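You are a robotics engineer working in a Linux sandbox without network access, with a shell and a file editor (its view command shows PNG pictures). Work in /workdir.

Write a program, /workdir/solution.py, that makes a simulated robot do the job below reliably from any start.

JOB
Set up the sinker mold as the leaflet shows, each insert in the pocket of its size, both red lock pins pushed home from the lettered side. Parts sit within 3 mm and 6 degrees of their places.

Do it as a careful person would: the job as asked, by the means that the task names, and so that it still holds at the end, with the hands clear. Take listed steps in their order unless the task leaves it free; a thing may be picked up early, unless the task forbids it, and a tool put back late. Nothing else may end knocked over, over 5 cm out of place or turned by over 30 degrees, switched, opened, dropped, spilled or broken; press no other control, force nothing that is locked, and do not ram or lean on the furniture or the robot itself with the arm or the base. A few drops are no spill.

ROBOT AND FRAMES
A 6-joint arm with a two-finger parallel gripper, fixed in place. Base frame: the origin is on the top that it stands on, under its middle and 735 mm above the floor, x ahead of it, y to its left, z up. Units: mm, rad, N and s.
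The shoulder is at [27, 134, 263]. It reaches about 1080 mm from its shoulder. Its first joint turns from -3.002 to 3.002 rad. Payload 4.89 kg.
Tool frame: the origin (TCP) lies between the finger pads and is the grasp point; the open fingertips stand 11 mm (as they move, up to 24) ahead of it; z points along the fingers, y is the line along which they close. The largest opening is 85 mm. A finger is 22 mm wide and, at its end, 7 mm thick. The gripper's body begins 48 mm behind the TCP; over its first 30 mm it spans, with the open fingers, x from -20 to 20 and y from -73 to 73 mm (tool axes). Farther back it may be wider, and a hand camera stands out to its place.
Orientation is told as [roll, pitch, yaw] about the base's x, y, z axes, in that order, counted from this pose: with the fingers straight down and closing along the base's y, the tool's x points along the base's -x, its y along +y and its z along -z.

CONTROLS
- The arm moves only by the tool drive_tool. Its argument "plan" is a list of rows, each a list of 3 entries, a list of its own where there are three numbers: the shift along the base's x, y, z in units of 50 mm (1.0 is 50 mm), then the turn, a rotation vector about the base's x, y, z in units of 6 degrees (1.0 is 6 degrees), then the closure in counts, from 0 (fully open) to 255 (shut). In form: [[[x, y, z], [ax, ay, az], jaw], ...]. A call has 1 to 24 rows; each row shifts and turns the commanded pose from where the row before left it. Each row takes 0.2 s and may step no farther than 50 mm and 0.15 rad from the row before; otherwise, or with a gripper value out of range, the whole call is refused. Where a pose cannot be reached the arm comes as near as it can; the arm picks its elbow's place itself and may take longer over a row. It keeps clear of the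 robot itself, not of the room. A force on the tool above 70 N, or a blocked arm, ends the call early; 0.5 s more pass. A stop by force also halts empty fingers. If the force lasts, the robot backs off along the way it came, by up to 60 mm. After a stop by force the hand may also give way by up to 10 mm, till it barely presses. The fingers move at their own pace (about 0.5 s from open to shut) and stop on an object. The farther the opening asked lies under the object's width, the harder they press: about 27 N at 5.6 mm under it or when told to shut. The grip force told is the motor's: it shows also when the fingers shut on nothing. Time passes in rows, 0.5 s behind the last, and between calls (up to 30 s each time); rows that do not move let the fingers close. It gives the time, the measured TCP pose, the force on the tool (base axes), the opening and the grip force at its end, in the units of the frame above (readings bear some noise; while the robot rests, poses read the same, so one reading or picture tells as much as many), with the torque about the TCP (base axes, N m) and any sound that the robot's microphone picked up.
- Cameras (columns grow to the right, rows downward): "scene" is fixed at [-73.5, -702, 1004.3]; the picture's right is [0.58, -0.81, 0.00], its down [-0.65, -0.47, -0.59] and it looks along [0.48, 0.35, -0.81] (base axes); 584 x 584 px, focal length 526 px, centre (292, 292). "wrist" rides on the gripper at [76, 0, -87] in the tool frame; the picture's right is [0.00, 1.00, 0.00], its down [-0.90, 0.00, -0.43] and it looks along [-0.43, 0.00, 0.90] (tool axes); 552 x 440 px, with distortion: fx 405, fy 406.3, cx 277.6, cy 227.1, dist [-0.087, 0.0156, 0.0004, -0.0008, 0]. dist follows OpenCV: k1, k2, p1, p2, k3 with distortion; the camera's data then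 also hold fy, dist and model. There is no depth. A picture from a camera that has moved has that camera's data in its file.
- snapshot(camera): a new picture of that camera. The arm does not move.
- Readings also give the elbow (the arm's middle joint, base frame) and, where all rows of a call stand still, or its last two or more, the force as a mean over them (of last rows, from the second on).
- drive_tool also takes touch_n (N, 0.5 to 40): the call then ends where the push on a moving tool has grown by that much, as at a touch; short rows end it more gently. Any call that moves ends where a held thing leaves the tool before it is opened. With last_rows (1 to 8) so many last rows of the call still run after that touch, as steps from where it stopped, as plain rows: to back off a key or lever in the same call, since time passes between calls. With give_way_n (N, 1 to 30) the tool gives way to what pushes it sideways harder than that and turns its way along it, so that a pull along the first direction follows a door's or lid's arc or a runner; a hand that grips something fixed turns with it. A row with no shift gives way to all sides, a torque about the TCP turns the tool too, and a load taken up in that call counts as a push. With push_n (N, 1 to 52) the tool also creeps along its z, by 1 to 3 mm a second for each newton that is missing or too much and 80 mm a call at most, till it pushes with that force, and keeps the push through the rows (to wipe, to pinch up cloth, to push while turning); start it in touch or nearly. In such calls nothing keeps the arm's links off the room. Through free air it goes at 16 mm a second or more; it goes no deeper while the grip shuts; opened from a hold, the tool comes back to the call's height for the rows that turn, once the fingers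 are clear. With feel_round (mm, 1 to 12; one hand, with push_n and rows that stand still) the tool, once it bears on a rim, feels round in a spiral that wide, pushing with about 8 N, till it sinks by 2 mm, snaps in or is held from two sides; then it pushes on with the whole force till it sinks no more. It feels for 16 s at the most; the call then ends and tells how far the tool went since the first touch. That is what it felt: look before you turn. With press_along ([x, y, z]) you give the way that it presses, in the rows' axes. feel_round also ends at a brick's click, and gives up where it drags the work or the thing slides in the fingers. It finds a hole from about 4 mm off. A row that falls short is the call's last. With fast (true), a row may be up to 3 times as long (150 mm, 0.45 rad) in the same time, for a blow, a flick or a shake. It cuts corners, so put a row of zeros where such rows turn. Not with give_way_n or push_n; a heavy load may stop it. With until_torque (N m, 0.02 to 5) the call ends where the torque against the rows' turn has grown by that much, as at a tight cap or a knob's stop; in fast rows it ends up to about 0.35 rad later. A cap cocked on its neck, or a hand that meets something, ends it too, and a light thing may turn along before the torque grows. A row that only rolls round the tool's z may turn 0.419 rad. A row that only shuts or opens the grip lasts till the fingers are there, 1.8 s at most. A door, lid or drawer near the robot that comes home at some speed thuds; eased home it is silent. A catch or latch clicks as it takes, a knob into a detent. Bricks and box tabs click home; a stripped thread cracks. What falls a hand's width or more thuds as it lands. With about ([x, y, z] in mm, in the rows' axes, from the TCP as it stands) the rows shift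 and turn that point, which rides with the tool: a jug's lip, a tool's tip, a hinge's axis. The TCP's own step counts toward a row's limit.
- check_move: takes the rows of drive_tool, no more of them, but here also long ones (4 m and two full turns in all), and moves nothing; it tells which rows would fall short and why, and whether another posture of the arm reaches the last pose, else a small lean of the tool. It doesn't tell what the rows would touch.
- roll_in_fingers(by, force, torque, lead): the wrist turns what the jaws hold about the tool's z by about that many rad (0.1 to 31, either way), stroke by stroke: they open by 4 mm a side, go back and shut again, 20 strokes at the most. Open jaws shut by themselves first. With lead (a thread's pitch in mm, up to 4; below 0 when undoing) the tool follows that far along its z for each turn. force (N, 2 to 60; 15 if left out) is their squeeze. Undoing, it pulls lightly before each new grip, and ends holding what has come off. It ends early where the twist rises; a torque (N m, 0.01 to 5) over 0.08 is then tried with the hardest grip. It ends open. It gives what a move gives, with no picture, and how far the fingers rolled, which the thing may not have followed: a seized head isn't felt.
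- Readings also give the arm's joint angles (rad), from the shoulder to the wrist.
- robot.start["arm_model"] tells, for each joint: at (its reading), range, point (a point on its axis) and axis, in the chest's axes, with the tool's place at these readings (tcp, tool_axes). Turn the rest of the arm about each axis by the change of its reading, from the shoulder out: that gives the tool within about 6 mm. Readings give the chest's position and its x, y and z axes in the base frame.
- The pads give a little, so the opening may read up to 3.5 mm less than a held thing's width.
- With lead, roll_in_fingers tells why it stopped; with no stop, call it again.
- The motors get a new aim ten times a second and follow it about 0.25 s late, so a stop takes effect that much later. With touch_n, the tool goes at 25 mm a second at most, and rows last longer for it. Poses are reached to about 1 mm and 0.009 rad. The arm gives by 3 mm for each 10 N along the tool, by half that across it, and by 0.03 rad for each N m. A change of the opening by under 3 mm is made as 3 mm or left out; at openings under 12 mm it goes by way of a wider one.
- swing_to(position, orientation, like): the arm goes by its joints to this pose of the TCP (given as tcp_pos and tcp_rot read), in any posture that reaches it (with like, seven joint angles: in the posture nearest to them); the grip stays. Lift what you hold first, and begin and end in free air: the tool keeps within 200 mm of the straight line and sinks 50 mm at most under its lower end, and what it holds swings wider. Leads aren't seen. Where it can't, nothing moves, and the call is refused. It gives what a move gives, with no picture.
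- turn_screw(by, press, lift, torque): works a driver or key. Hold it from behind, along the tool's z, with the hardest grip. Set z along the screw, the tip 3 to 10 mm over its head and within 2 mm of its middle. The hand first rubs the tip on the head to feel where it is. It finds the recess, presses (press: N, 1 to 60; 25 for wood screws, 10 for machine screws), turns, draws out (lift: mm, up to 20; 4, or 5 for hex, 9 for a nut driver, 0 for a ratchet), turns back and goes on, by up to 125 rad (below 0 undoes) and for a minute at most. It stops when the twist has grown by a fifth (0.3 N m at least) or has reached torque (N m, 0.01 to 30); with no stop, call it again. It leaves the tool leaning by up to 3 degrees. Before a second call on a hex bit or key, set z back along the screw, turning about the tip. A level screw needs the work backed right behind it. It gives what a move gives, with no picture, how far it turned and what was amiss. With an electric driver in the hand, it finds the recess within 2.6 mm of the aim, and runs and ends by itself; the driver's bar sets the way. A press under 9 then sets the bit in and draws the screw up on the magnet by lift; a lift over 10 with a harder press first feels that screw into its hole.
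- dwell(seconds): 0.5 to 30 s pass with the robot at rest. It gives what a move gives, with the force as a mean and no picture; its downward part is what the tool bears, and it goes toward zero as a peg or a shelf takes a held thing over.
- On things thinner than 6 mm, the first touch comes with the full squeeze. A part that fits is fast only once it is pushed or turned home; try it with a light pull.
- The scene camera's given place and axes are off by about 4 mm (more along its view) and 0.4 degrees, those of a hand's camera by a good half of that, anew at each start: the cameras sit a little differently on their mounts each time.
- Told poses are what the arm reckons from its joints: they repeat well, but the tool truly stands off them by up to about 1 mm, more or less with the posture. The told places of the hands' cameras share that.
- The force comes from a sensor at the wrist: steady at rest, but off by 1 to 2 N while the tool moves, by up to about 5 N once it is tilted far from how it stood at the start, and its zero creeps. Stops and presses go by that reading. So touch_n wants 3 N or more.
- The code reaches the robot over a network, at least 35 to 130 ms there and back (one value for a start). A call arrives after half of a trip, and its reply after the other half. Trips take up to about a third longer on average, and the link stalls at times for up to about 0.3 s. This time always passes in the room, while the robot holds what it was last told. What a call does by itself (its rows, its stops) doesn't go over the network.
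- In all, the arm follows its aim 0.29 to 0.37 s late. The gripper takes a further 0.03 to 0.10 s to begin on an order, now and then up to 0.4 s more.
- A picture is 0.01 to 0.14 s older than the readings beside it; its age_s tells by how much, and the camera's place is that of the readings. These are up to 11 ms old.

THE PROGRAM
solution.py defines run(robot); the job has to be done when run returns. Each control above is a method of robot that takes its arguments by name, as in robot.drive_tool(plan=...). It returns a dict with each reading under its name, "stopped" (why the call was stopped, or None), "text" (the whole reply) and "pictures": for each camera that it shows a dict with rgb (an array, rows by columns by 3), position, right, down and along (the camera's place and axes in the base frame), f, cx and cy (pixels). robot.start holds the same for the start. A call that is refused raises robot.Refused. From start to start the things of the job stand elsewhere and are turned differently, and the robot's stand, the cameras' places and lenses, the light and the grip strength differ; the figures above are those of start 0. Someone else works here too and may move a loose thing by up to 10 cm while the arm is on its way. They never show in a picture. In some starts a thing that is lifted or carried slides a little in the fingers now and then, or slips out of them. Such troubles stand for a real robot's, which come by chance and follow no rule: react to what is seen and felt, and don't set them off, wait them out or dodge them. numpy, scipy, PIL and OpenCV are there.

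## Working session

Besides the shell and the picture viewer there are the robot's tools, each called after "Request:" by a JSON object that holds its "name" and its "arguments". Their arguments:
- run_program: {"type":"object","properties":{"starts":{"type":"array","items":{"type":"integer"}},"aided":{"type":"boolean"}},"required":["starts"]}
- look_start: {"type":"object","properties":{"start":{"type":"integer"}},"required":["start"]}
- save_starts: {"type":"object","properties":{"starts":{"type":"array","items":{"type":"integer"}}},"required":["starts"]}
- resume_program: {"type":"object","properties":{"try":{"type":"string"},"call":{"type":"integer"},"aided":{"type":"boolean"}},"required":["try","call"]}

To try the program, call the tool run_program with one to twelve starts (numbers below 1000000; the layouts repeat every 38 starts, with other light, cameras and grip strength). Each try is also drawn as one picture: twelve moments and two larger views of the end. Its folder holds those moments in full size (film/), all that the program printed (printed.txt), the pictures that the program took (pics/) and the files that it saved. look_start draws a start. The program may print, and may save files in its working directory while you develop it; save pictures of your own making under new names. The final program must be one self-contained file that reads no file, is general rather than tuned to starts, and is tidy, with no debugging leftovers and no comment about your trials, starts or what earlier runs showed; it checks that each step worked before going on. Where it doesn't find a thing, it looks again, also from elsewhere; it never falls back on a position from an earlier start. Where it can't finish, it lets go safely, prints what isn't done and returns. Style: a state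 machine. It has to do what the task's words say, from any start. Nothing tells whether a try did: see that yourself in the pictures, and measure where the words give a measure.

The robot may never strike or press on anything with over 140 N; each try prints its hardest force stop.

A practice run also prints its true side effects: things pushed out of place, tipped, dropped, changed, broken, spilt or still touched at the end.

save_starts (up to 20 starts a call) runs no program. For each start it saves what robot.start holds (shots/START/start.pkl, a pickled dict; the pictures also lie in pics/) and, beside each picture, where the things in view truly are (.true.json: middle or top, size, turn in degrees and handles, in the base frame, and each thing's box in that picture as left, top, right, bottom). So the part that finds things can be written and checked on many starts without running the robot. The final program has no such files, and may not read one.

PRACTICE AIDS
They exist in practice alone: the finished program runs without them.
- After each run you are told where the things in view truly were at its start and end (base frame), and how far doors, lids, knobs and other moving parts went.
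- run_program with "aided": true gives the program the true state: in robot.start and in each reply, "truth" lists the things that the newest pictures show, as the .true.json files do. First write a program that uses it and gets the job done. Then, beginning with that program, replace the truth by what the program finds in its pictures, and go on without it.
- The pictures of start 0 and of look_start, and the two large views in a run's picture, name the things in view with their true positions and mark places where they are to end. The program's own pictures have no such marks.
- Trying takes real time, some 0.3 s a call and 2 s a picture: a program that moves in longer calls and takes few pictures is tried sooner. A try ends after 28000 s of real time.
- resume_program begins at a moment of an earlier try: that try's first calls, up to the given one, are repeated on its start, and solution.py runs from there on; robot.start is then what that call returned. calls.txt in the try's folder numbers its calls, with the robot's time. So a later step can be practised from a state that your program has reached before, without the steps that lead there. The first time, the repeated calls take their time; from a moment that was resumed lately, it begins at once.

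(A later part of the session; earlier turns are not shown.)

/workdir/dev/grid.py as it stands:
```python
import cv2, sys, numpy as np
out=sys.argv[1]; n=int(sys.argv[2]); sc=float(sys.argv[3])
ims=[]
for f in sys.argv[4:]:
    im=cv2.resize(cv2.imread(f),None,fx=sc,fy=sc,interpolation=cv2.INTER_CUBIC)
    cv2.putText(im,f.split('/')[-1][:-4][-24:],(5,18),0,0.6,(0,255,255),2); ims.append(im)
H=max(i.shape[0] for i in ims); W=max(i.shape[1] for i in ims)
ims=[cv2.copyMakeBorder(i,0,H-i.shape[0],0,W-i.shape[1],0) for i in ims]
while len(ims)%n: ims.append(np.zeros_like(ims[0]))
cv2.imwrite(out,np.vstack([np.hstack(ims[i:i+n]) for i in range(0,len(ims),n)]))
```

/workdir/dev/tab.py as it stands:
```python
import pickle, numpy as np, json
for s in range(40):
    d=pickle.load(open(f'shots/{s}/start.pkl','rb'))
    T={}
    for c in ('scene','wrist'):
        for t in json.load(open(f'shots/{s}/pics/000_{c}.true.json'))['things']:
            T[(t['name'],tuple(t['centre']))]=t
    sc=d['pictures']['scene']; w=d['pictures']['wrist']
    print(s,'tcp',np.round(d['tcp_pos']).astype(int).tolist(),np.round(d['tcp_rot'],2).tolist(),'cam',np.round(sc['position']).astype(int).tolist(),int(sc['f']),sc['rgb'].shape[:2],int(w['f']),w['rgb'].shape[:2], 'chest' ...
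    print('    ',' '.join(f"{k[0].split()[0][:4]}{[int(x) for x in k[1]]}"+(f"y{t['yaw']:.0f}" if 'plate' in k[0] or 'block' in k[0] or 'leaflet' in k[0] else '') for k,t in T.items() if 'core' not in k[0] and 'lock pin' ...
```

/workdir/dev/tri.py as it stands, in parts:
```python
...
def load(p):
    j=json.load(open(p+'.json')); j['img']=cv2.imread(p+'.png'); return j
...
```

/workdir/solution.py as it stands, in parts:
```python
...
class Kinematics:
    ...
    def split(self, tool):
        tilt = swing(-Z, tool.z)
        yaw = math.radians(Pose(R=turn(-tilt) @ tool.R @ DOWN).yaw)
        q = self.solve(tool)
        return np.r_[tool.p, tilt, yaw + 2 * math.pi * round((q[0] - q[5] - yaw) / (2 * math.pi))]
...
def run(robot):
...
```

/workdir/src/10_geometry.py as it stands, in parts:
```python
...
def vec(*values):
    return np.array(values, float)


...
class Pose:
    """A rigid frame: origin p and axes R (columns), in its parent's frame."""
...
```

View /workdir/view/a.png

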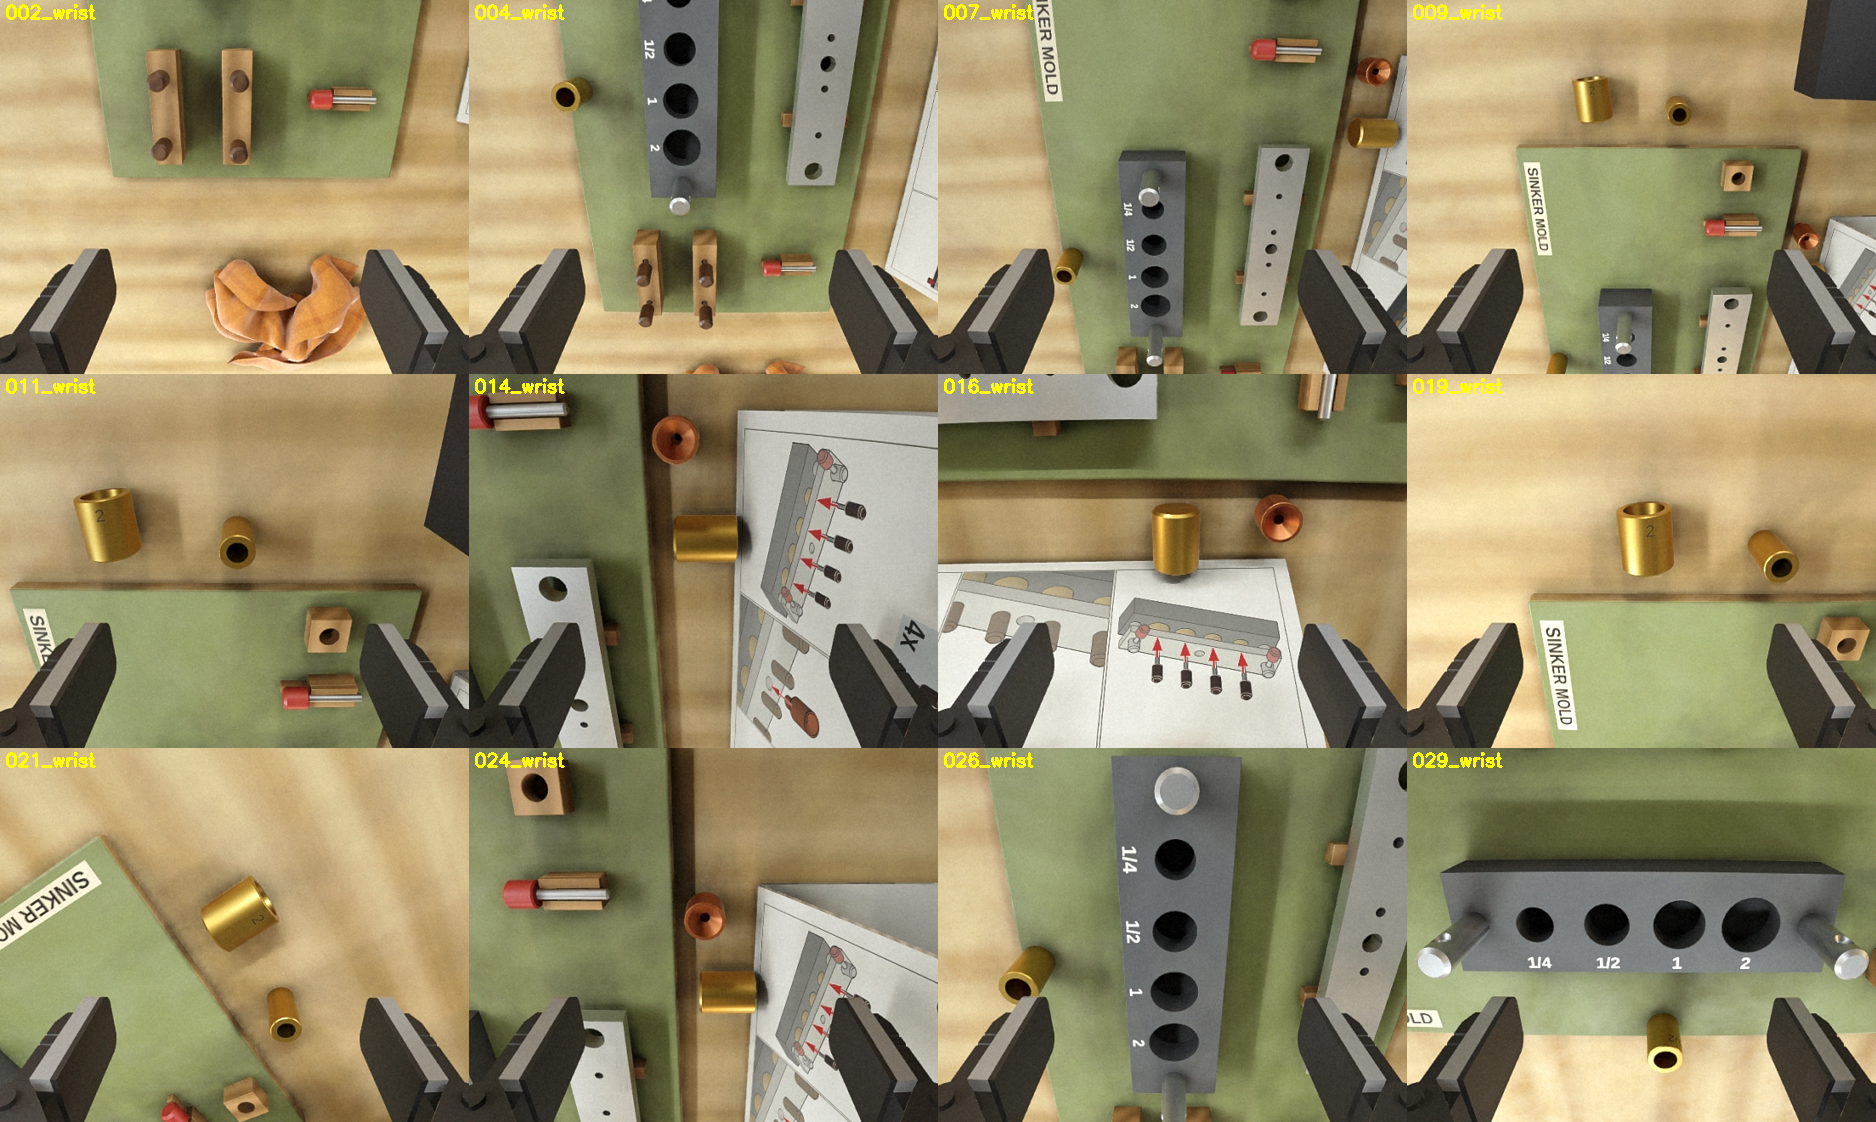

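```bash
cd /workdir; python dev/tab.py 2>/dev/null | head -60; python - <<'E'
import json,glob,subprocess
fs=[]
for s in (12,18,19,22,23,28,29):
    L=json.load(open(f'runs/010_start{s}/log.json')); P=sorted(glob.glob(f'runs/010_start{s}/pics/*_wrist.png'))[1:]
    seen={}
    for l,p in zip(L,P):
        if l['tag'] in('survey','block'): continue
        t=[t for t in l['truth'] if t['name']==l['tag']]
        if t and t[0]['tilt']!=0:
            fs.append(p); print(s,p[-13:],l['tag'],t[0]['centre'],t[0]['tilt'],t[0]['yaw'],l['tcp'],l['rot'])
subprocess.run(['python','dev/grid.py','view/a.png','5','0.7']+fs[:20])
E
```

```text
0 tcp [606, 272, 353] [0.0, 0.0, 0.0] cam [-74, -702, 1004] 525 (584, 584) 405 (440, 552) chest [-0.2, -0.0, 262.9]
     quar[78,-406,18] half[333,-416,30] one[94,-358,18] two[231,-473,18] spru[385,-227,28]y0 pour[171,-429,27]
1 tcp [426, -377, 298] [0.0, 0.0, 0.0] cam [1214, -952, 932] 775 (584, 584) 405 (440, 552) chest [-0.1, 0.0, 263.0]
     quar[314,-327,30] half[353,-469,18] one[496,-433,30] two[186,-436,18] spru[485,-227,28]y0 pour[491,-173,27] mold[495,-347,50]y0 mold[489,-25,133]y0
2 tcp [611, 23, 353] [0.0, 0.0, 0.0] cam [-156, -792, 771] 665 (584, 584) 405 (440, 552) chest [-0.1, -0.1, 263.0]
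     quar[206,-482,18] half[463,-406,30] one[126,-393,14] two[364,-475,18] spru[435,-227,28]y0 pour[305,-469,15] mold[430,-28,133]y1
3 tcp [595, -71, 352] [0.0, 0.0, -0.0] cam [1085, -790, 1104] 760 (584, 584) 405 (440, 552) chest [0.1, -0.2, 263.1]
     quar[575,-209,30] half[127,-334,12] one[513,-428,18] two[319,-441,18] spru[435,-177,28]y0 pour[277,-354,27] mold[482,26,133]y-1 mold[445,-297,50]y0
4 tcp [619, 85, 353] [0.0, 0.0, 0.0] cam [-192, -890, 1086] 802 (584, 584) 405 (440, 552) chest [0.0, -0.1, 262.9]
     quar[532,-288,30] half[396,-153,12] one[365,-406,30] two[233,-427,30] spru[435,-227,28]y0 pour[218,-173,27] mold[485,-36,133]y0
5 tcp [611, -142, 266] [-0.0, 0.0, 0.0] cam [-98, -814, 604] 619 (584, 584) 405 (440, 552) chest [0.1, -0.1, 263.0]
     quar[178,-297,18] half[510,-440,30] one[367,-138,14] two[169,-373,16] spru[485,-227,28]y0 pour[310,-153,15] mold[504,-20,133]y1 mold[495,-347,50]y0 oran[955,-273,22]
6 tcp [615, 46, 353] [0.0, 0.0, 0.0] cam [1402, -742, 850] 649 (584, 584) 405 (440, 552) chest [0.0, -0.3, 263.1]
     quar[243,-469,18] half[125,-367,12] one[304,-483,14] two[439,-430,30] spru[435,-227,28]y0 pour[255,-331,27] mold[430,-34,133]y5
7 tcp [621, 116, 353] [0.0, 0.0, 0.0] cam [-200, -654, 674] 643 (584, 584) 405 (440, 552) chest [0.0, 0.1, 263.0]
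     quar[455,-427,10] half[282,-354,30] one[185,-373,18] two[187,-310,18] spru[485,-177,28]y0 pour[234,-241,27] mold[490,3,133]y3
8 tcp [629, 96, 325] [0.0, 0.0, 0.0] cam [871, -642, 892] 567 (584, 584) 405 (440, 552) chest [0.1, 0.2, 263.0]
     quar[427,-160,18] half[373,-440,30] one[230,-426,30] two[576,-417,30] spru[435,-227,28]y0 pour[134,-296,15] mold[441,-21,133]y1
9 tcp [616, 57, 353] [0.0, 0.0, 0.0] cam [993, -948, 1108] 648 (584, 584) 405 (440, 552) chest [-0.0, 0.0, 263.0]
     quar[166,-438,30] half[105,-346,18] one[408,-420,30] two[553,-415,30] spru[435,-227,28]y0 pour[243,-388,27] mold[469,-22,133]y-2
10 tcp [429, -202, 350] [-0.0, 0.0, -0.0] cam [128, -762, 845] 617 (584, 584) 405 (440, 552) chest [0.0, -0.1, 263.0]
     quar[537,-474,18] half[381,-472,18] one[441,-178,30] two[457,-487,16] spru[485,-227,28]y0 pour[295,-405,27] mold[480,-37,133]y1 mold[495,-347,50]y0
11 tcp [554, -48, 268] [0.0, 0.0, 0.0] cam [-195, -769, 644] 719 (584, 584) 405 (440, 552) chest [-0.0, 0.0, 262.9]
     quar[186,-310,30] half[293,-440,30] one[177,-426,30] two[113,-376,18] spru[435,-227,28]y0 pour[279,-151,15] mold[445,-27,133]y0 mold[445,-347,50]y0
12 tcp [621, 117, 354] [-0.0, -0.0, -0.0] cam [870, -707, 861] 557 (584, 584) 405 (440, 552) chest [0.0, 0.3, 262.9]
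     quar[420,-181,30] half[126,-370,18] one[278,-388,30] two[470,-414,30] spru[435,-227,28]y0 pour[150,-484,11] mold[429,-36,133]y-3
13 tcp [618, 71, 353] [0.0, 0.0, 0.0] cam [1060, -702, 1194] 685 (584, 584) 405 (440, 552) chest [-0.0, -0.0, 263.2]
     quar[351,-427,30] half[185,-418,30] one[260,-491,14] two[497,-425,30] spru[435,-227,28]y0 pour[281,-154,15] mold[445,-27,133]y0
14 tcp [620, 91, 353] [0.0, 0.0, 0.0] cam [1428, -748, 790] 667 (584, 584) 405 (440, 552) chest [0.1, -0.1, 263.0]
     quar[330,-417,30] half[178,-340,30] one[387,-448,30] two[589,-356,30] spru[435,-227,28]y0 pour[248,-159,15] mold[419,-23,133]y1
15 tcp [439, -339, 272] [-0.0, 0.0, 0.0] cam [1039, -624, 765] 569 (584, 584) 405 (440, 552) chest [-0.0, 0.1, 262.9]
     quar[591,-375,30] half[313,-362,30] one[473,-435,18] two[403,-428,18] spru[485,-177,28]y0 pour[256,-420,15] mold[495,-297,50]y0 mold[474,28,133]y-1
16 tcp [488, 61, 337] [0.0, -0.0, 0.0] cam [30, -658, 824] 615 (584, 584) 405 (440, 552) chest [-0.0, -0.2, 263.0]
     quar[367,-418,30] half[254,-489,18] one[428,-490,18] two[597,-250,30] spru[435,-227,28]y0 pour[300,-256,27] mold[420,-39,133]y3
17 tcp [480, -434, 355] [0.0, 0.0, 0.0] cam [1170, -812, 1018] 773 (584, 584) 405 (440, 552) chest [0.0, 0.0, 263.1]
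     quar[547,-109,18] half[161,-259,18] one[428,-234,30] two[303,-436,18] spru[485,-177,28]y0 pour[484,-103,15] mold[495,-297,50]y0
18 tcp [606, 3, 353] [0.0, 0.0, 0.0] cam [-293, -655, 805] 660 (584, 584) 405 (440, 552) chest [-0.1, -0.1, 263.0]
     quar[205,-431,30] one[112,-477,18] two[423,-485,16] spru[335,-227,28]y0 pour[69,-287,27] mold[374,-17,133]y1
19 tcp [479, -124, 285] [-0.0, -0.0, 0.0] cam [1492, 288, 865] 787 (584, 584) 405 (440, 552) chest [-0.1, -0.0, 263.2]
     quar[610,103,30] half[295,-10,30] one[368,-20,30] two[535,-81,18] spru[433,183,28]y45 pour[310,-133,11] mold[525,105,50]y45
20 tcp [235, -552, 346] [0.0, 0.0, 0.0] cam [1109, -435, 647] 611 (584, 584) 405 (440, 552) chest [0.1, 0.1, 263.0]
     quar[373,-98,18] half[380,-357,30] one[348,-292,30] two[184,-269,18] spru[485,-177,28]y0 pour[216,-341,27]
21 tcp [489, 98, 289] [0.0, 0.0, -0.0] cam [-26, -827, 598] 637 (584, 584) 405 (440, 552) chest [-0.0, 0.0, 262.9]
     quar[578,-374,30] half[248,-422,18] one[517,-417,18] two[402,-374,30] spru[485,-177,28]y0 pour[184,-320,15] mold[513,15,133]y5
22 tcp [531, -141, 339] [0.0, 0.0, -0.0] cam [926, -722, 788] 572 (584, 584) 405 (440, 552) chest [0.0, -0.1, 263.0]
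     quar[155,-329,18] half[350,-89,12] one[333,-222,30] two[574,-426,18] spru[485,-177,28]y0 pour[400,-424,15] mold[488,29,133]y1 mold[495,-297,50]y0
23 tcp [463, -106, 271] [-0.0, 0.0, 0.0] cam [-129, -761, 603] 675 (584, 584) 405 (440, 552) chest [-0.0, 0.1, 263.1]
     quar[448,-366,18] half[571,-75,30] one[365,-41,19] two[177,-316,18] spru[485,-127,28]y0 pour[398,-317,27] mold[495,73,133]y0 mold[495,-247,50]y0
24 tcp [602, -38, 320] [0.0, 0.0, 0.0] cam [864, -812, 756] 541 (584, 584) 405 (440, 552) chest [-0.3, 0.0, 263.1]
     quar[204,-355,18] half[330,-391,30] one[393,-369,30] two[492,-422,18] spru[485,-177,28]y0 pour[339,-218,27] mold[503,9,133]y-4 mold[495,-297,50]y0
25 tcp [616, -98, 293] [0.0, -0.0, 0.0] cam [965, -551, 845] 601 (584, 584) 405 (440, 552) chest [0.0, -0.0, 263.1]
     quar[334,-255,30] half[382,-98,12] one[244,-424,18] two[601,-399,30] spru[485,-177,28]y0 pour[160,-217,15] mold[533,21,133]y2 mold[495,-297,50]y0
26 tcp [621, 117, 353] [0.0, 0.0, 0.0] cam [-311, -609, 657] 595 (584, 584) 405 (440, 552) chest [0.0, 0.2, 263.1]
     quar[580,-420,30] half[353,-176,30] one[263,-346,30] two[642,-497,16] spru[485,-227,28]y0 pour[143,-315,15] mold[485,-37,133]y0
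27 tcp [496, -398, 261] [0.0, 0.0, 0.0] cam [1136, -460, 619] 562 (584, 584) 405 (440, 552) chest [0.1, 0.1, 262.9]
     quar[519,-385,30] half[469,-366,30] one[391,-380,30] two[173,-362,16] spru[485,-177,28]y0 pour[423,-234,27] mold[495,-297,50]y0
28 tcp [518, -212, 327] [0.0, 0.0, 0.0] cam [-39, -751, 761] 651 (584, 584) 405 (440, 552) chest [-0.2, -0.2, 263.0]
     quar[350,-285,30] half[150,-399,18] one[215,-447,30] two[277,-430,30] spru[435,-227,28]y0 pour[443,-132,18] mold[421,-22,133]y0 mold[445,-347,50]y0
29 tcp [439, -117, 337] [-0.0, 0.0, 0.0] cam [-44, -593, 806] 610 (584, 584) 405 (440, 552) chest [0.0, -0.1, 263.1]
     quar[530,-432,10] half[337,-182,30] one[304,-384,30] two[440,-366,30] spru[485,-177,28]y0 pour[180,-306,11] mold[477,4,133]y2 mold[495,-297,50]y0
12 014_wrist.png pouring cup [150.0, -484.0, 11.0] 90 158.0 [149.8, -483.9, 125.1] [0.0, 0.0, -0.003]
12 017_wrist.png pouring cup [150.0, -484.0, 11.0] 90 158.0 [150.1, -483.8, 124.9] [0.002, 0.002, 1.049]
18 014_wrist.png half ounce insert [186.0, -153.0, 12.0] 90 3.0 [242.2, -174.5, 125.1] [-0.002, 0.0, 0.002]
18 016_wrist.png half ounce insert [186.0, -153.0, 12.0] 90 3.0 [242.3, -174.9, 125.1] [0.001, 0.0, 1.044]
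18 019_wrist.png two ounce insert [423.0, -485.0, 16.0] 90 1.0 [479.6, -506.9, 125.1] [0.0, 0.0, 0.002]
18 021_wrist.png two ounce insert [423.0, -485.0, 16.0] 90 1.0 [479.6, -506.9, 125.1] [0.0, -0.004, 1.572]
19 014_wrist.png pouring cup [310.0, -133.0, 11.0] 90 141.0 [309.6, -133.0, 124.8] [-0.004, 0.0, 0.784]
19 018_wrist.png pouring cup [310.0, -133.0, 11.0] 90 141.0 [309.4, -133.3, 124.9] [-0.002, 0.002, 2.354]
22 014_wrist.png half ounce insert [350.0, -89.0, 12.0] 90 -2.0 [349.8, -88.9, 124.8] [0.0, 0.005, -0.002]
22 016_wrist.png half ounce insert [350.0, -89.0, 12.0] 90 -2.0 [350.2, -88.9, 124.4] [0.0, 0.0, 1.571]
23 014_wrist.png one ounce insert [365.0, -41.0, 19.0] 68 -10.0 [364.6, -40.8, 125.1] [-0.002, 0.0, -0.004]
23 016_wrist.png one ounce insert [365.0, -41.0, 19.0] 68 -10.0 [364.5, -40.7, 124.7] [0.003, 0.0, 1.569]
28 014_wrist.png pouring cup [456.0, -157.0, 11.0] 90 -180.0 [455.8, -157.1, 125.3] [-0.001, 0.002, 0.0]
28 016_wrist.png pouring cup [456.0, -157.0, 11.0] 90 -180.0 [456.2, -157.2, 125.3] [0.004, 0.0, 1.574]
29 011_wrist.png quarter ounce insert [530.0, -432.0, 10.0] 91 2.0 [529.8, -431.9, 124.9] [0.0, 0.002, 0.002]
29 014_wrist.png quarter ounce insert [530.0, -432.0, 10.0] 91 2.0 [529.7, -432.1, 124.8] [0.002, 0.0, 1.571]
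29 016_wrist.png pouring cup [180.0, -306.0, 11.0] 90 94.0 [180.0, -306.2, 124.3] [0.0, 0.0, 0.0]
29 019_wrist.png pouring cup [180.0, -306.0, 11.0] 90 94.0 [180.2, -306.3, 125.1] [0.003, 0.002, 1.045]
```

View /workdir/view/a.png

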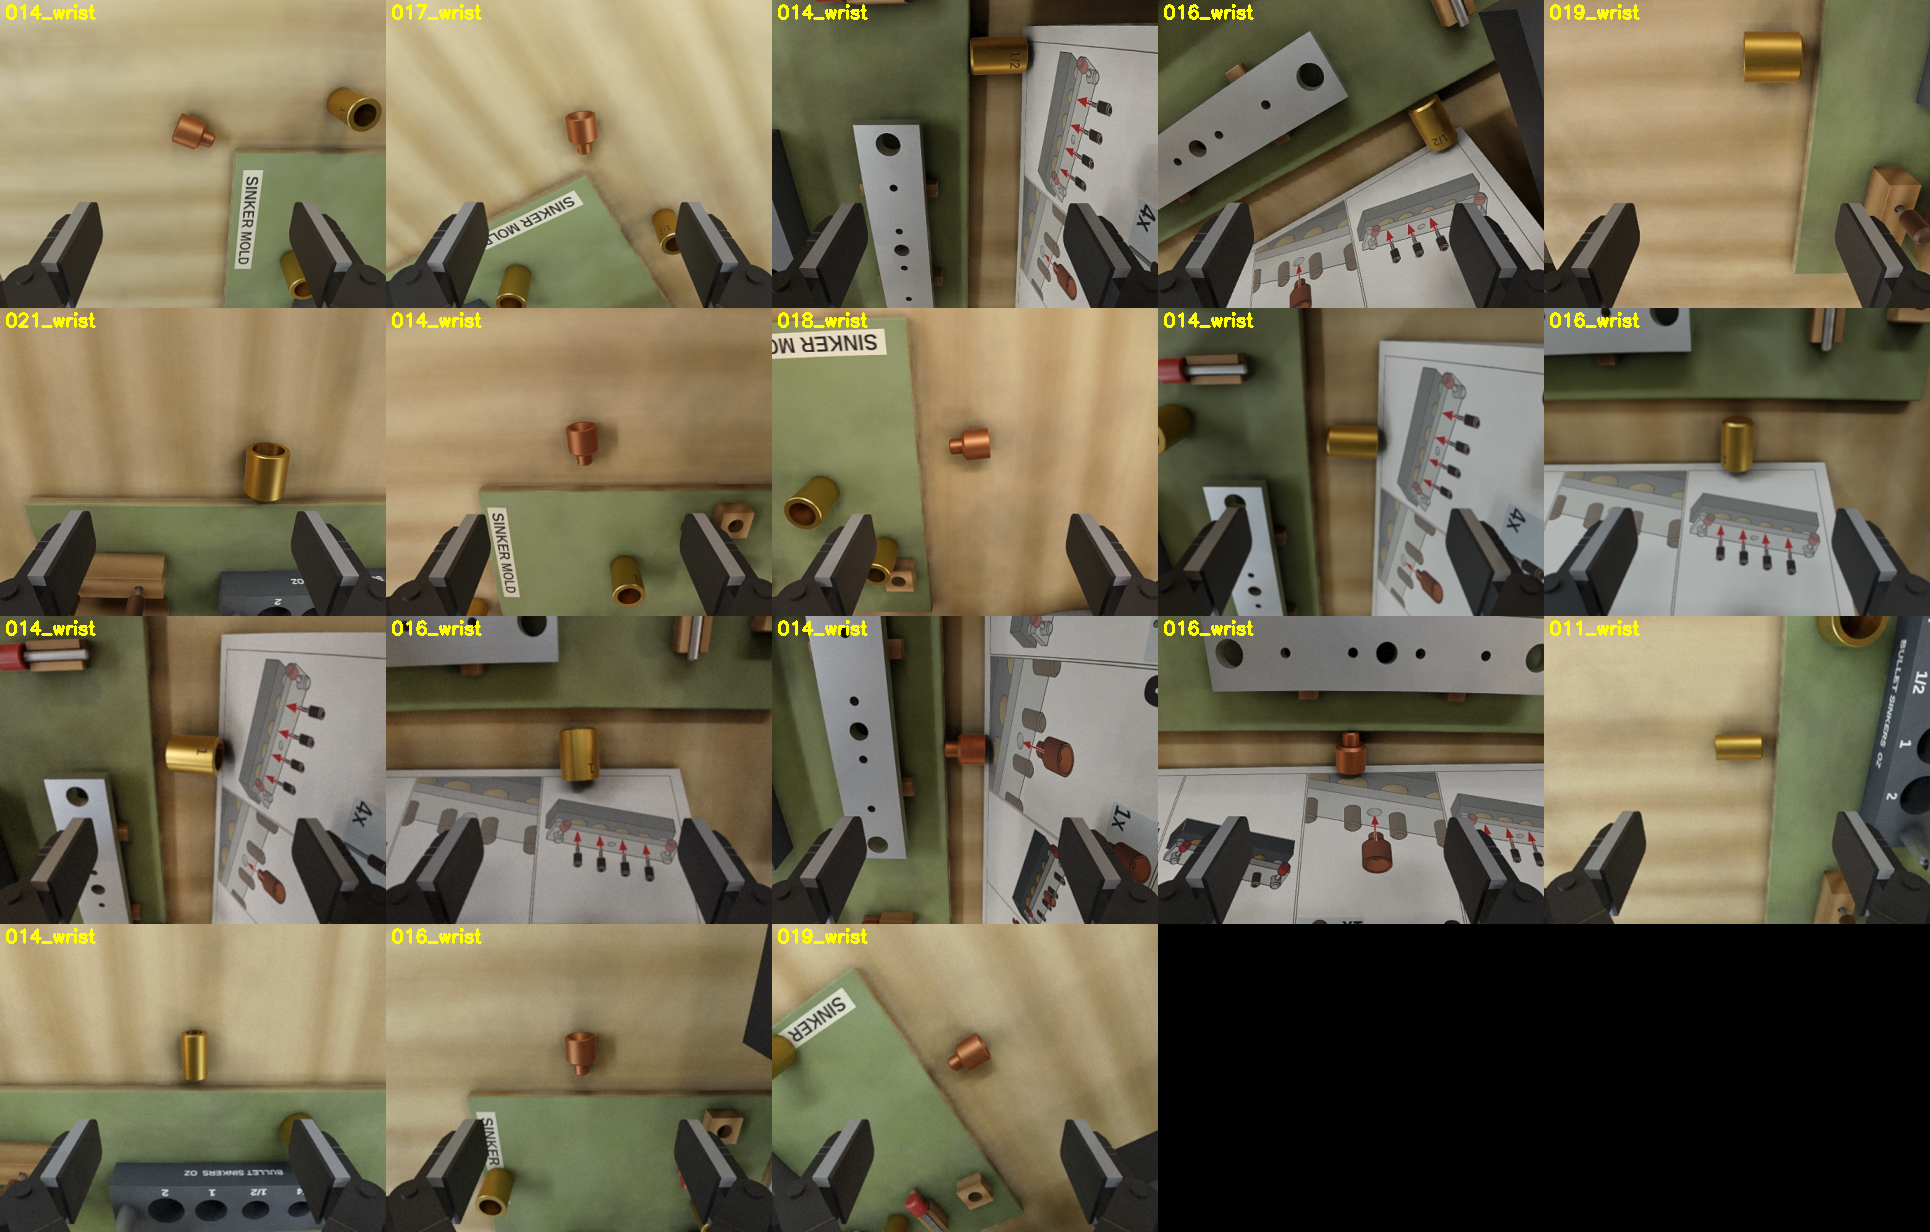

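```bash
cd /workdir; ls runs/008_start1/pics | grep png | tr '\n' ' '; P=($(ls runs/008_start1/pics/*_wrist.png)); python dev/grid.py view/a.png 4 0.87 ${P[3]} ${P[15]} ${P[16]} ${P[19]} ${P[21]} ${P[23]} ${P[24]} ${P[29]} ${P[31]} ${P[43]} ${P[47]} ${P[49]}; python - <<'E'
import pickle
s=pickle.load(open('/workdir/shots/0/start.pkl','rb'))
print({k:v for k,v in s.items() if k not in('pictures','text')})
print({k:(v if k!='rgb' else v.shape) for k,v in s['pictures']['wrist'].items()})
print({k:(v if k!='rgb' else v.shape) for k,v in s['pictures']['scene'].items()})
E
```

```text
000_scene.png 000_wrist.png 006_wrist.png 010_wrist.png 015_wrist.png 033_wrist.png 038_wrist.png 043_wrist.png 048_wrist.png 066_wrist.png 071_wrist.png 076_wrist.png 081_wrist.png 098_wrist.png 104_wrist.png 108_wrist.png 114_wrist.png 131_wrist.png 137_wrist.png 141_wrist.png 146_wrist.png 163_wrist.png 169_wrist.png 173_wrist.png 178_wrist.png 193_wrist.png 199_wrist.png 203_wrist.png 208_wrist.png 223_wrist.png 229_wrist.png 233_wrist.png 237_wrist.png 254_wrist.png 259_wrist.png 263_wrist.png 268_wrist.png 284_wrist.png 289_wrist.png 293_wrist.png 298_wrist.png 314_wrist.png 319_wrist.png 323_wrist.png 327_wrist.png 344_wrist.png 349_wrist.png 353_wrist.png 357_wrist.png 373_wrist.png 376_wrist.png 377_scene.png {'stopped': None, 'clock': 0.0, 'tcp_pos': [605.5, 271.6, 353.3], 'tcp_rot': [0.0, 0.0, 0.0], 'ft_force': [0.3, -0.3, -0.2], 'wrist_torque': [0.05, 0.04, 0.0], 'finger_gap': 85.1, 'grasp_force': 0.1, 'joint angles': [0.241, 0.262, 0.0, 1.51, 1.772, 1.571, 0.241], 'elbow': [165.0, 33.1, 673.9], 'chest position': [-0.2, -0.0, 262.9], 'chest axes': [[1.0, 0.0, 0.0], [0.0, 1.0, 0.0], [0.0, 0.0, 1.0]], 'arm_model': {'at': [0.24016, 0.26197, 0.0, 1.50971, 1.77221, 1.5708, 0.23998], 'range':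 [[-2.96706, 2.96706], [-1.65806, 1.95477], [0.0, 0.0], [0.03491, 2.86234], [-1.15192, 4.76475], [-2.96706, 2.96706], [-3.05433, 3.05433]], 'point': [[60.0, 0.0, 0.0], [27.2, 134.0, 0.0], [27.2, 134.0, 0.0], [165.2, 33.0, 410.5], [538.3, 124.4, 332.4], [508.1, 247.7, 332.4], [605.3, 271.5, 232.4]], 'axis': [[0.0, 0.0, 1.0], [-0.2379, 0.9713, 0.0], [0.0, 0.0, 0.0], [-0.2379, 0.9713, 0.0], [0.2379, -0.9713, 0.0], [-0.9713, -0.2379, -0.0007], [0.0007, 0.0002, -1.0]], 'slides': [False, False, False, False, False, False, False], 'tcp': [605.4, 271.6, 90.4], 'tool_axes': [[-1.0, -0.0002, -0.0007], [-0.0002, 1.0, 0.0002], [0.0007, 0.0002, -1.0]]}}
{'position': array([529.5, 271.8, 439.2]), 'right': array([-1.3e-03,  1.0e+00, -3.0e-04]), 'down': array([0.9026, 0.0013, 0.4304]), 'along': array([ 4.304e-01,  3.000e-04, -9.026e-01]), 'f': 405.0, 'cx': 277.6, 'cy': 227.1, 'fy': 406.3, 'dist': array([-0.087 ,  0.0156,  0.0004, -0.0008,  0.    ]), 'model': 'radial', 'age_s': 0.025, 'rgb': (440, 552, 3)}
{'position': array([ -73.5, -702. , 1004.3]), 'right': array([ 0.5847, -0.8112,  0.    ]), 'down': array([-0.6549, -0.472 , -0.5902]), 'along': array([ 0.4788,  0.3451, -0.8073]), 'f': 525.6, 'cx': 292.0, 'cy': 292.0, 'age_s': 0.019, 'rgb': (584, 584, 3)}
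```

View /workdir/view/a.png

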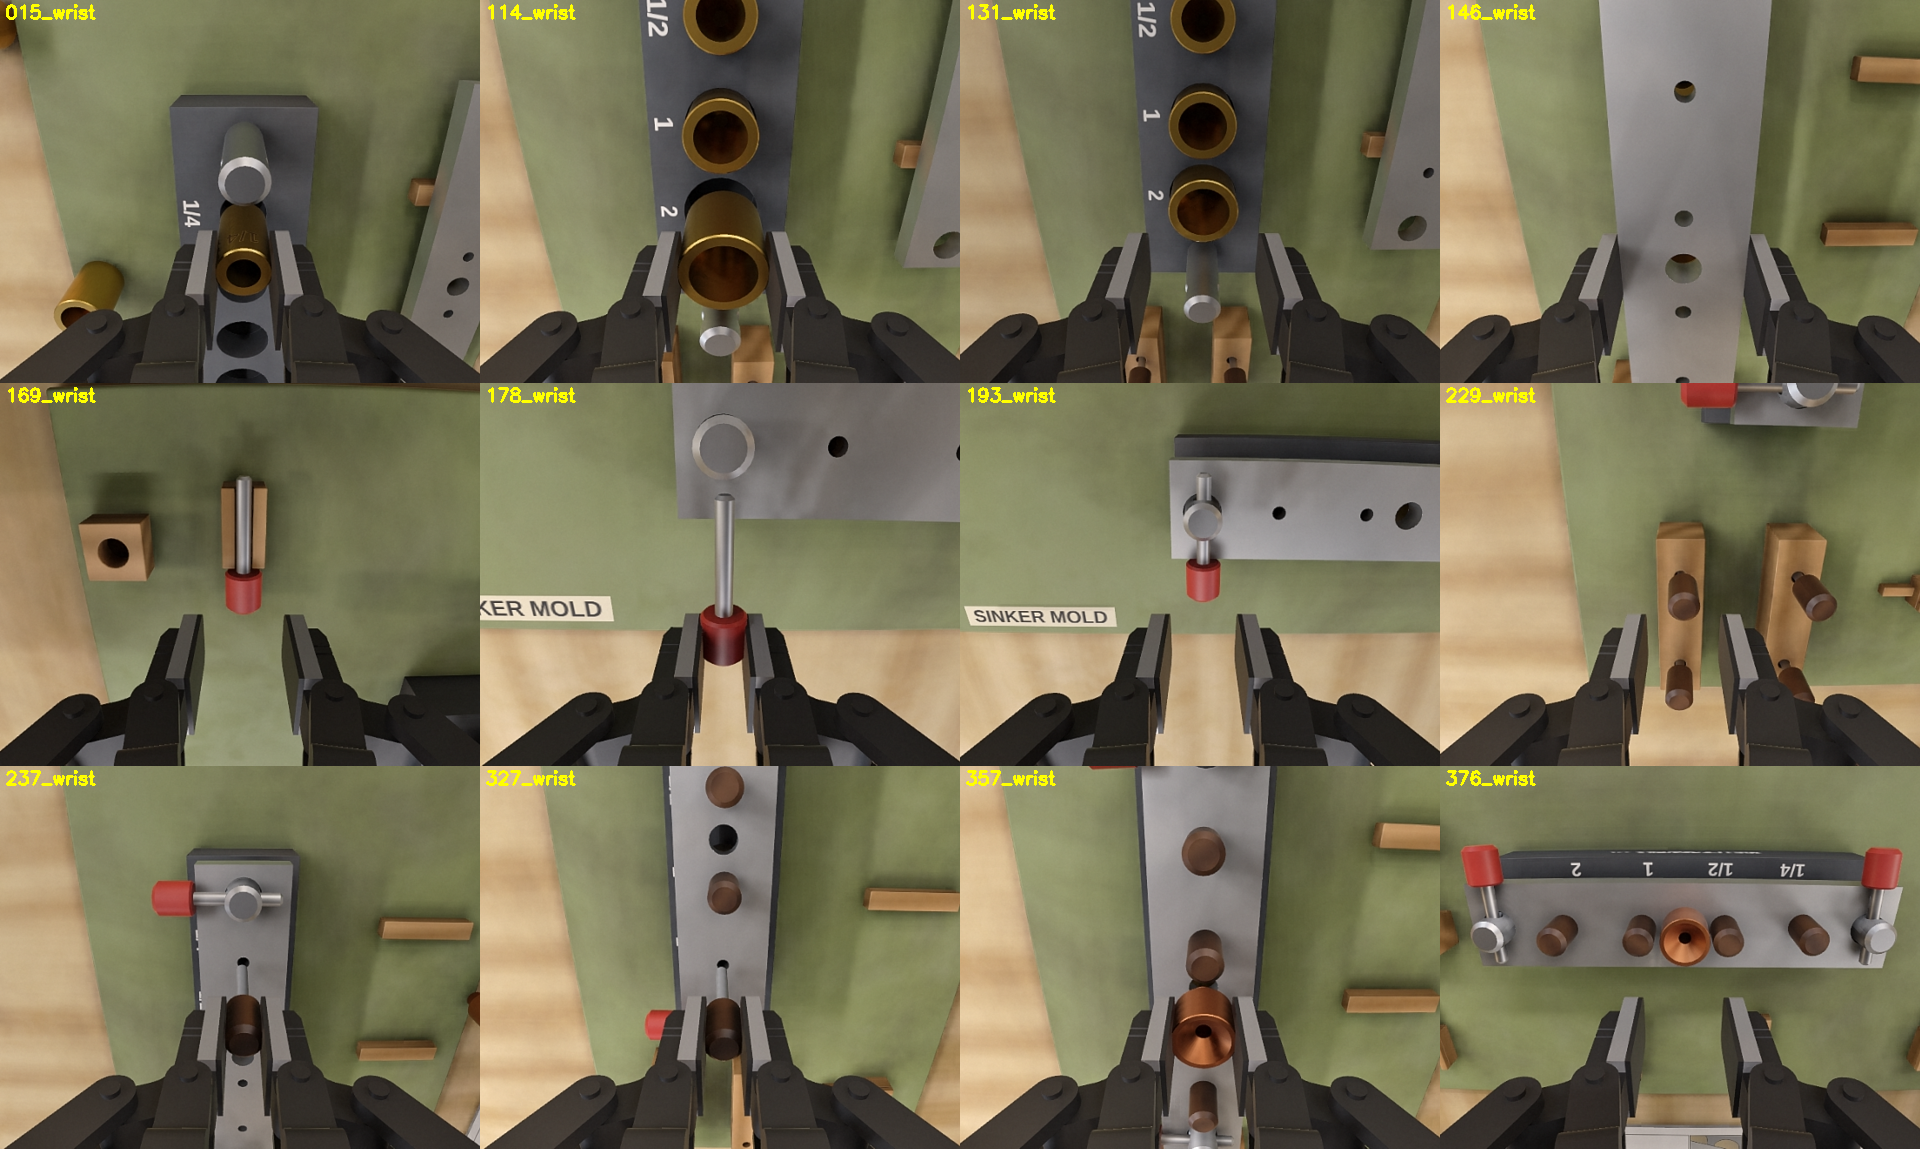

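```bash
cd /workdir; cat > src/00_head.py <<'E'
"""Sets up the sinker mold: four inserts, the sprue plate, two lock pins, four core pins, the pouring cup.

Every thing is found by its colour and then measured by fitting its edges to the pictures. Each part is
looked at before it is gripped, measured again in the hand, eased into its place and checked there.
Lengths are in mm, forces in N.
"""
import itertools
import math

import cv2
import numpy as np
from scipy import ndimage
from scipy.spatial.transform import Rotation
E
cat > src/20_solids.py <<'E'


def box(x, y, z):
    """A box from its three (low, high) ranges, as (pose, half sizes, round)."""
    low, high = np.sort(vec(x, y, z), axis=1).T
    return Pose((low + high) / 2), (high - low) / 2, False


def rod(radius, z, x=0.0, y=0.0):
    """A cylinder along z over the range z, as (pose, half sizes, round)."""
    return Pose((x, y, sum(z) / 2)), vec(radius, radius, abs(z[1] - z[0]) / 2), True


def placed(pose, shapes):
    return [(pose @ frame, half, is_round) for frame, half, is_round in shapes]


class Solids:
    """Boxes and cylinders that block the hand and the view."""

    def __init__(self, shapes):
        self.p = np.array([frame.p for frame, _, _ in shapes])
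        self.R = np.array([frame.R for frame, _, _ in shapes])
        self.half = np.array([half for _, half, _ in shapes])[:, None]
        self.round = np.array([is_round for _, _, is_round in shapes])

    def local(self, points):
        return (points - self.p[:, None]) @ self.R

    def distance(self, points):
        """Signed distance from each point to the nearest solid."""
        q = self.local(points)
        over = np.abs(q) - self.half
        over[self.round, :, 0] = np.hypot(q[self.round, :, 0], q[self.round, :, 1]) - self.half[self.round, :, 0]
        over[self.round, :, 1] = -1e3
        return (np.linalg.norm(np.maximum(over, 0), axis=2) + np.minimum(over.max(axis=2), 0)).min(axis=0)

    def hide(self, points, eye):
        """Which of the points cannot be seen from the eye."""
        q = self.local(points)
        way = self.local(eye[None]) - q + 1e-9
        half = self.half - 0.25
        a, b = (-half - q) / way, (half - q) / way
        enter, leave = np.minimum(a, b), np.maximum(a, b)
        flat, flat_way = q[self.round, :, :2], way[self.round, :, :2]
        speed = (flat_way ** 2).sum(axis=2)
        middle = -(flat * flat_way).sum(axis=2) / speed
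        chord = middle ** 2 - ((flat ** 2).sum(axis=2) - half[self.round, :, 0] ** 2) / speed
        chord = np.where(chord > 0, np.sqrt(np.abs(chord)), -1)
        enter[self.round, :, 0], leave[self.round, :, 0] = middle - chord, middle + chord
        return (np.maximum(enter.max(axis=2), 0) < np.minimum(leave.min(axis=2), 1)).any(axis=0)
E
cat > dev/zoom.py <<'E'
import sys,cv2,numpy as np
# zoom.py OUT NCOL SCALE file:x0,y0,x1,y1 ...
out=sys.argv[1]; n=int(sys.argv[2]); sc=float(sys.argv[3]); ims=[]
for a in sys.argv[4:]:
    f,b=a.split(':'); x0,y0,x1,y1=map(int,b.split(','))
    im=cv2.imread(f)[y0:y1,x0:x1]; im=(255*(im/255.)**0.7).astype(np.uint8)
    ims.append(cv2.resize(im,None,fx=sc,fy=sc,interpolation=cv2.INTER_CUBIC))
H=max(i.shape[0] for i in ims); W=max(i.shape[1] for i in ims)
ims=[cv2.copyMakeBorder(i,0,H-i.shape[0],0,W-i.shape[1],0) for i in ims]
while len(ims)%n: ims.append(np.zeros_like(ims[0]))
cv2.imwrite(out,np.vstack([np.hstack(ims[i:i+n]) for i in range(0,len(ims),n)]))
E
P=runs/008_start1/pics; python dev/zoom.py view/a.png 5 2.4 $P/015_wrist.png:200,190,360,370 $P/114_wrist.png:200,190,360,370 $P/237_wrist.png:200,190,360,370 $P/357_wrist.png:200,190,360,370 $P/178_wrist.png:200,160,360,340 $P/178_wrist.png:200,20,360,200 $P/229_wrist.png:230,150,390,330 $P/169_wrist.png:200,100,360,280 runs/010_start19/pics/018_wrist.png:200,110,360,290 runs/010_start5/pics/016_wrist.png:200,110,360,290
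```

```text
(no output)
```

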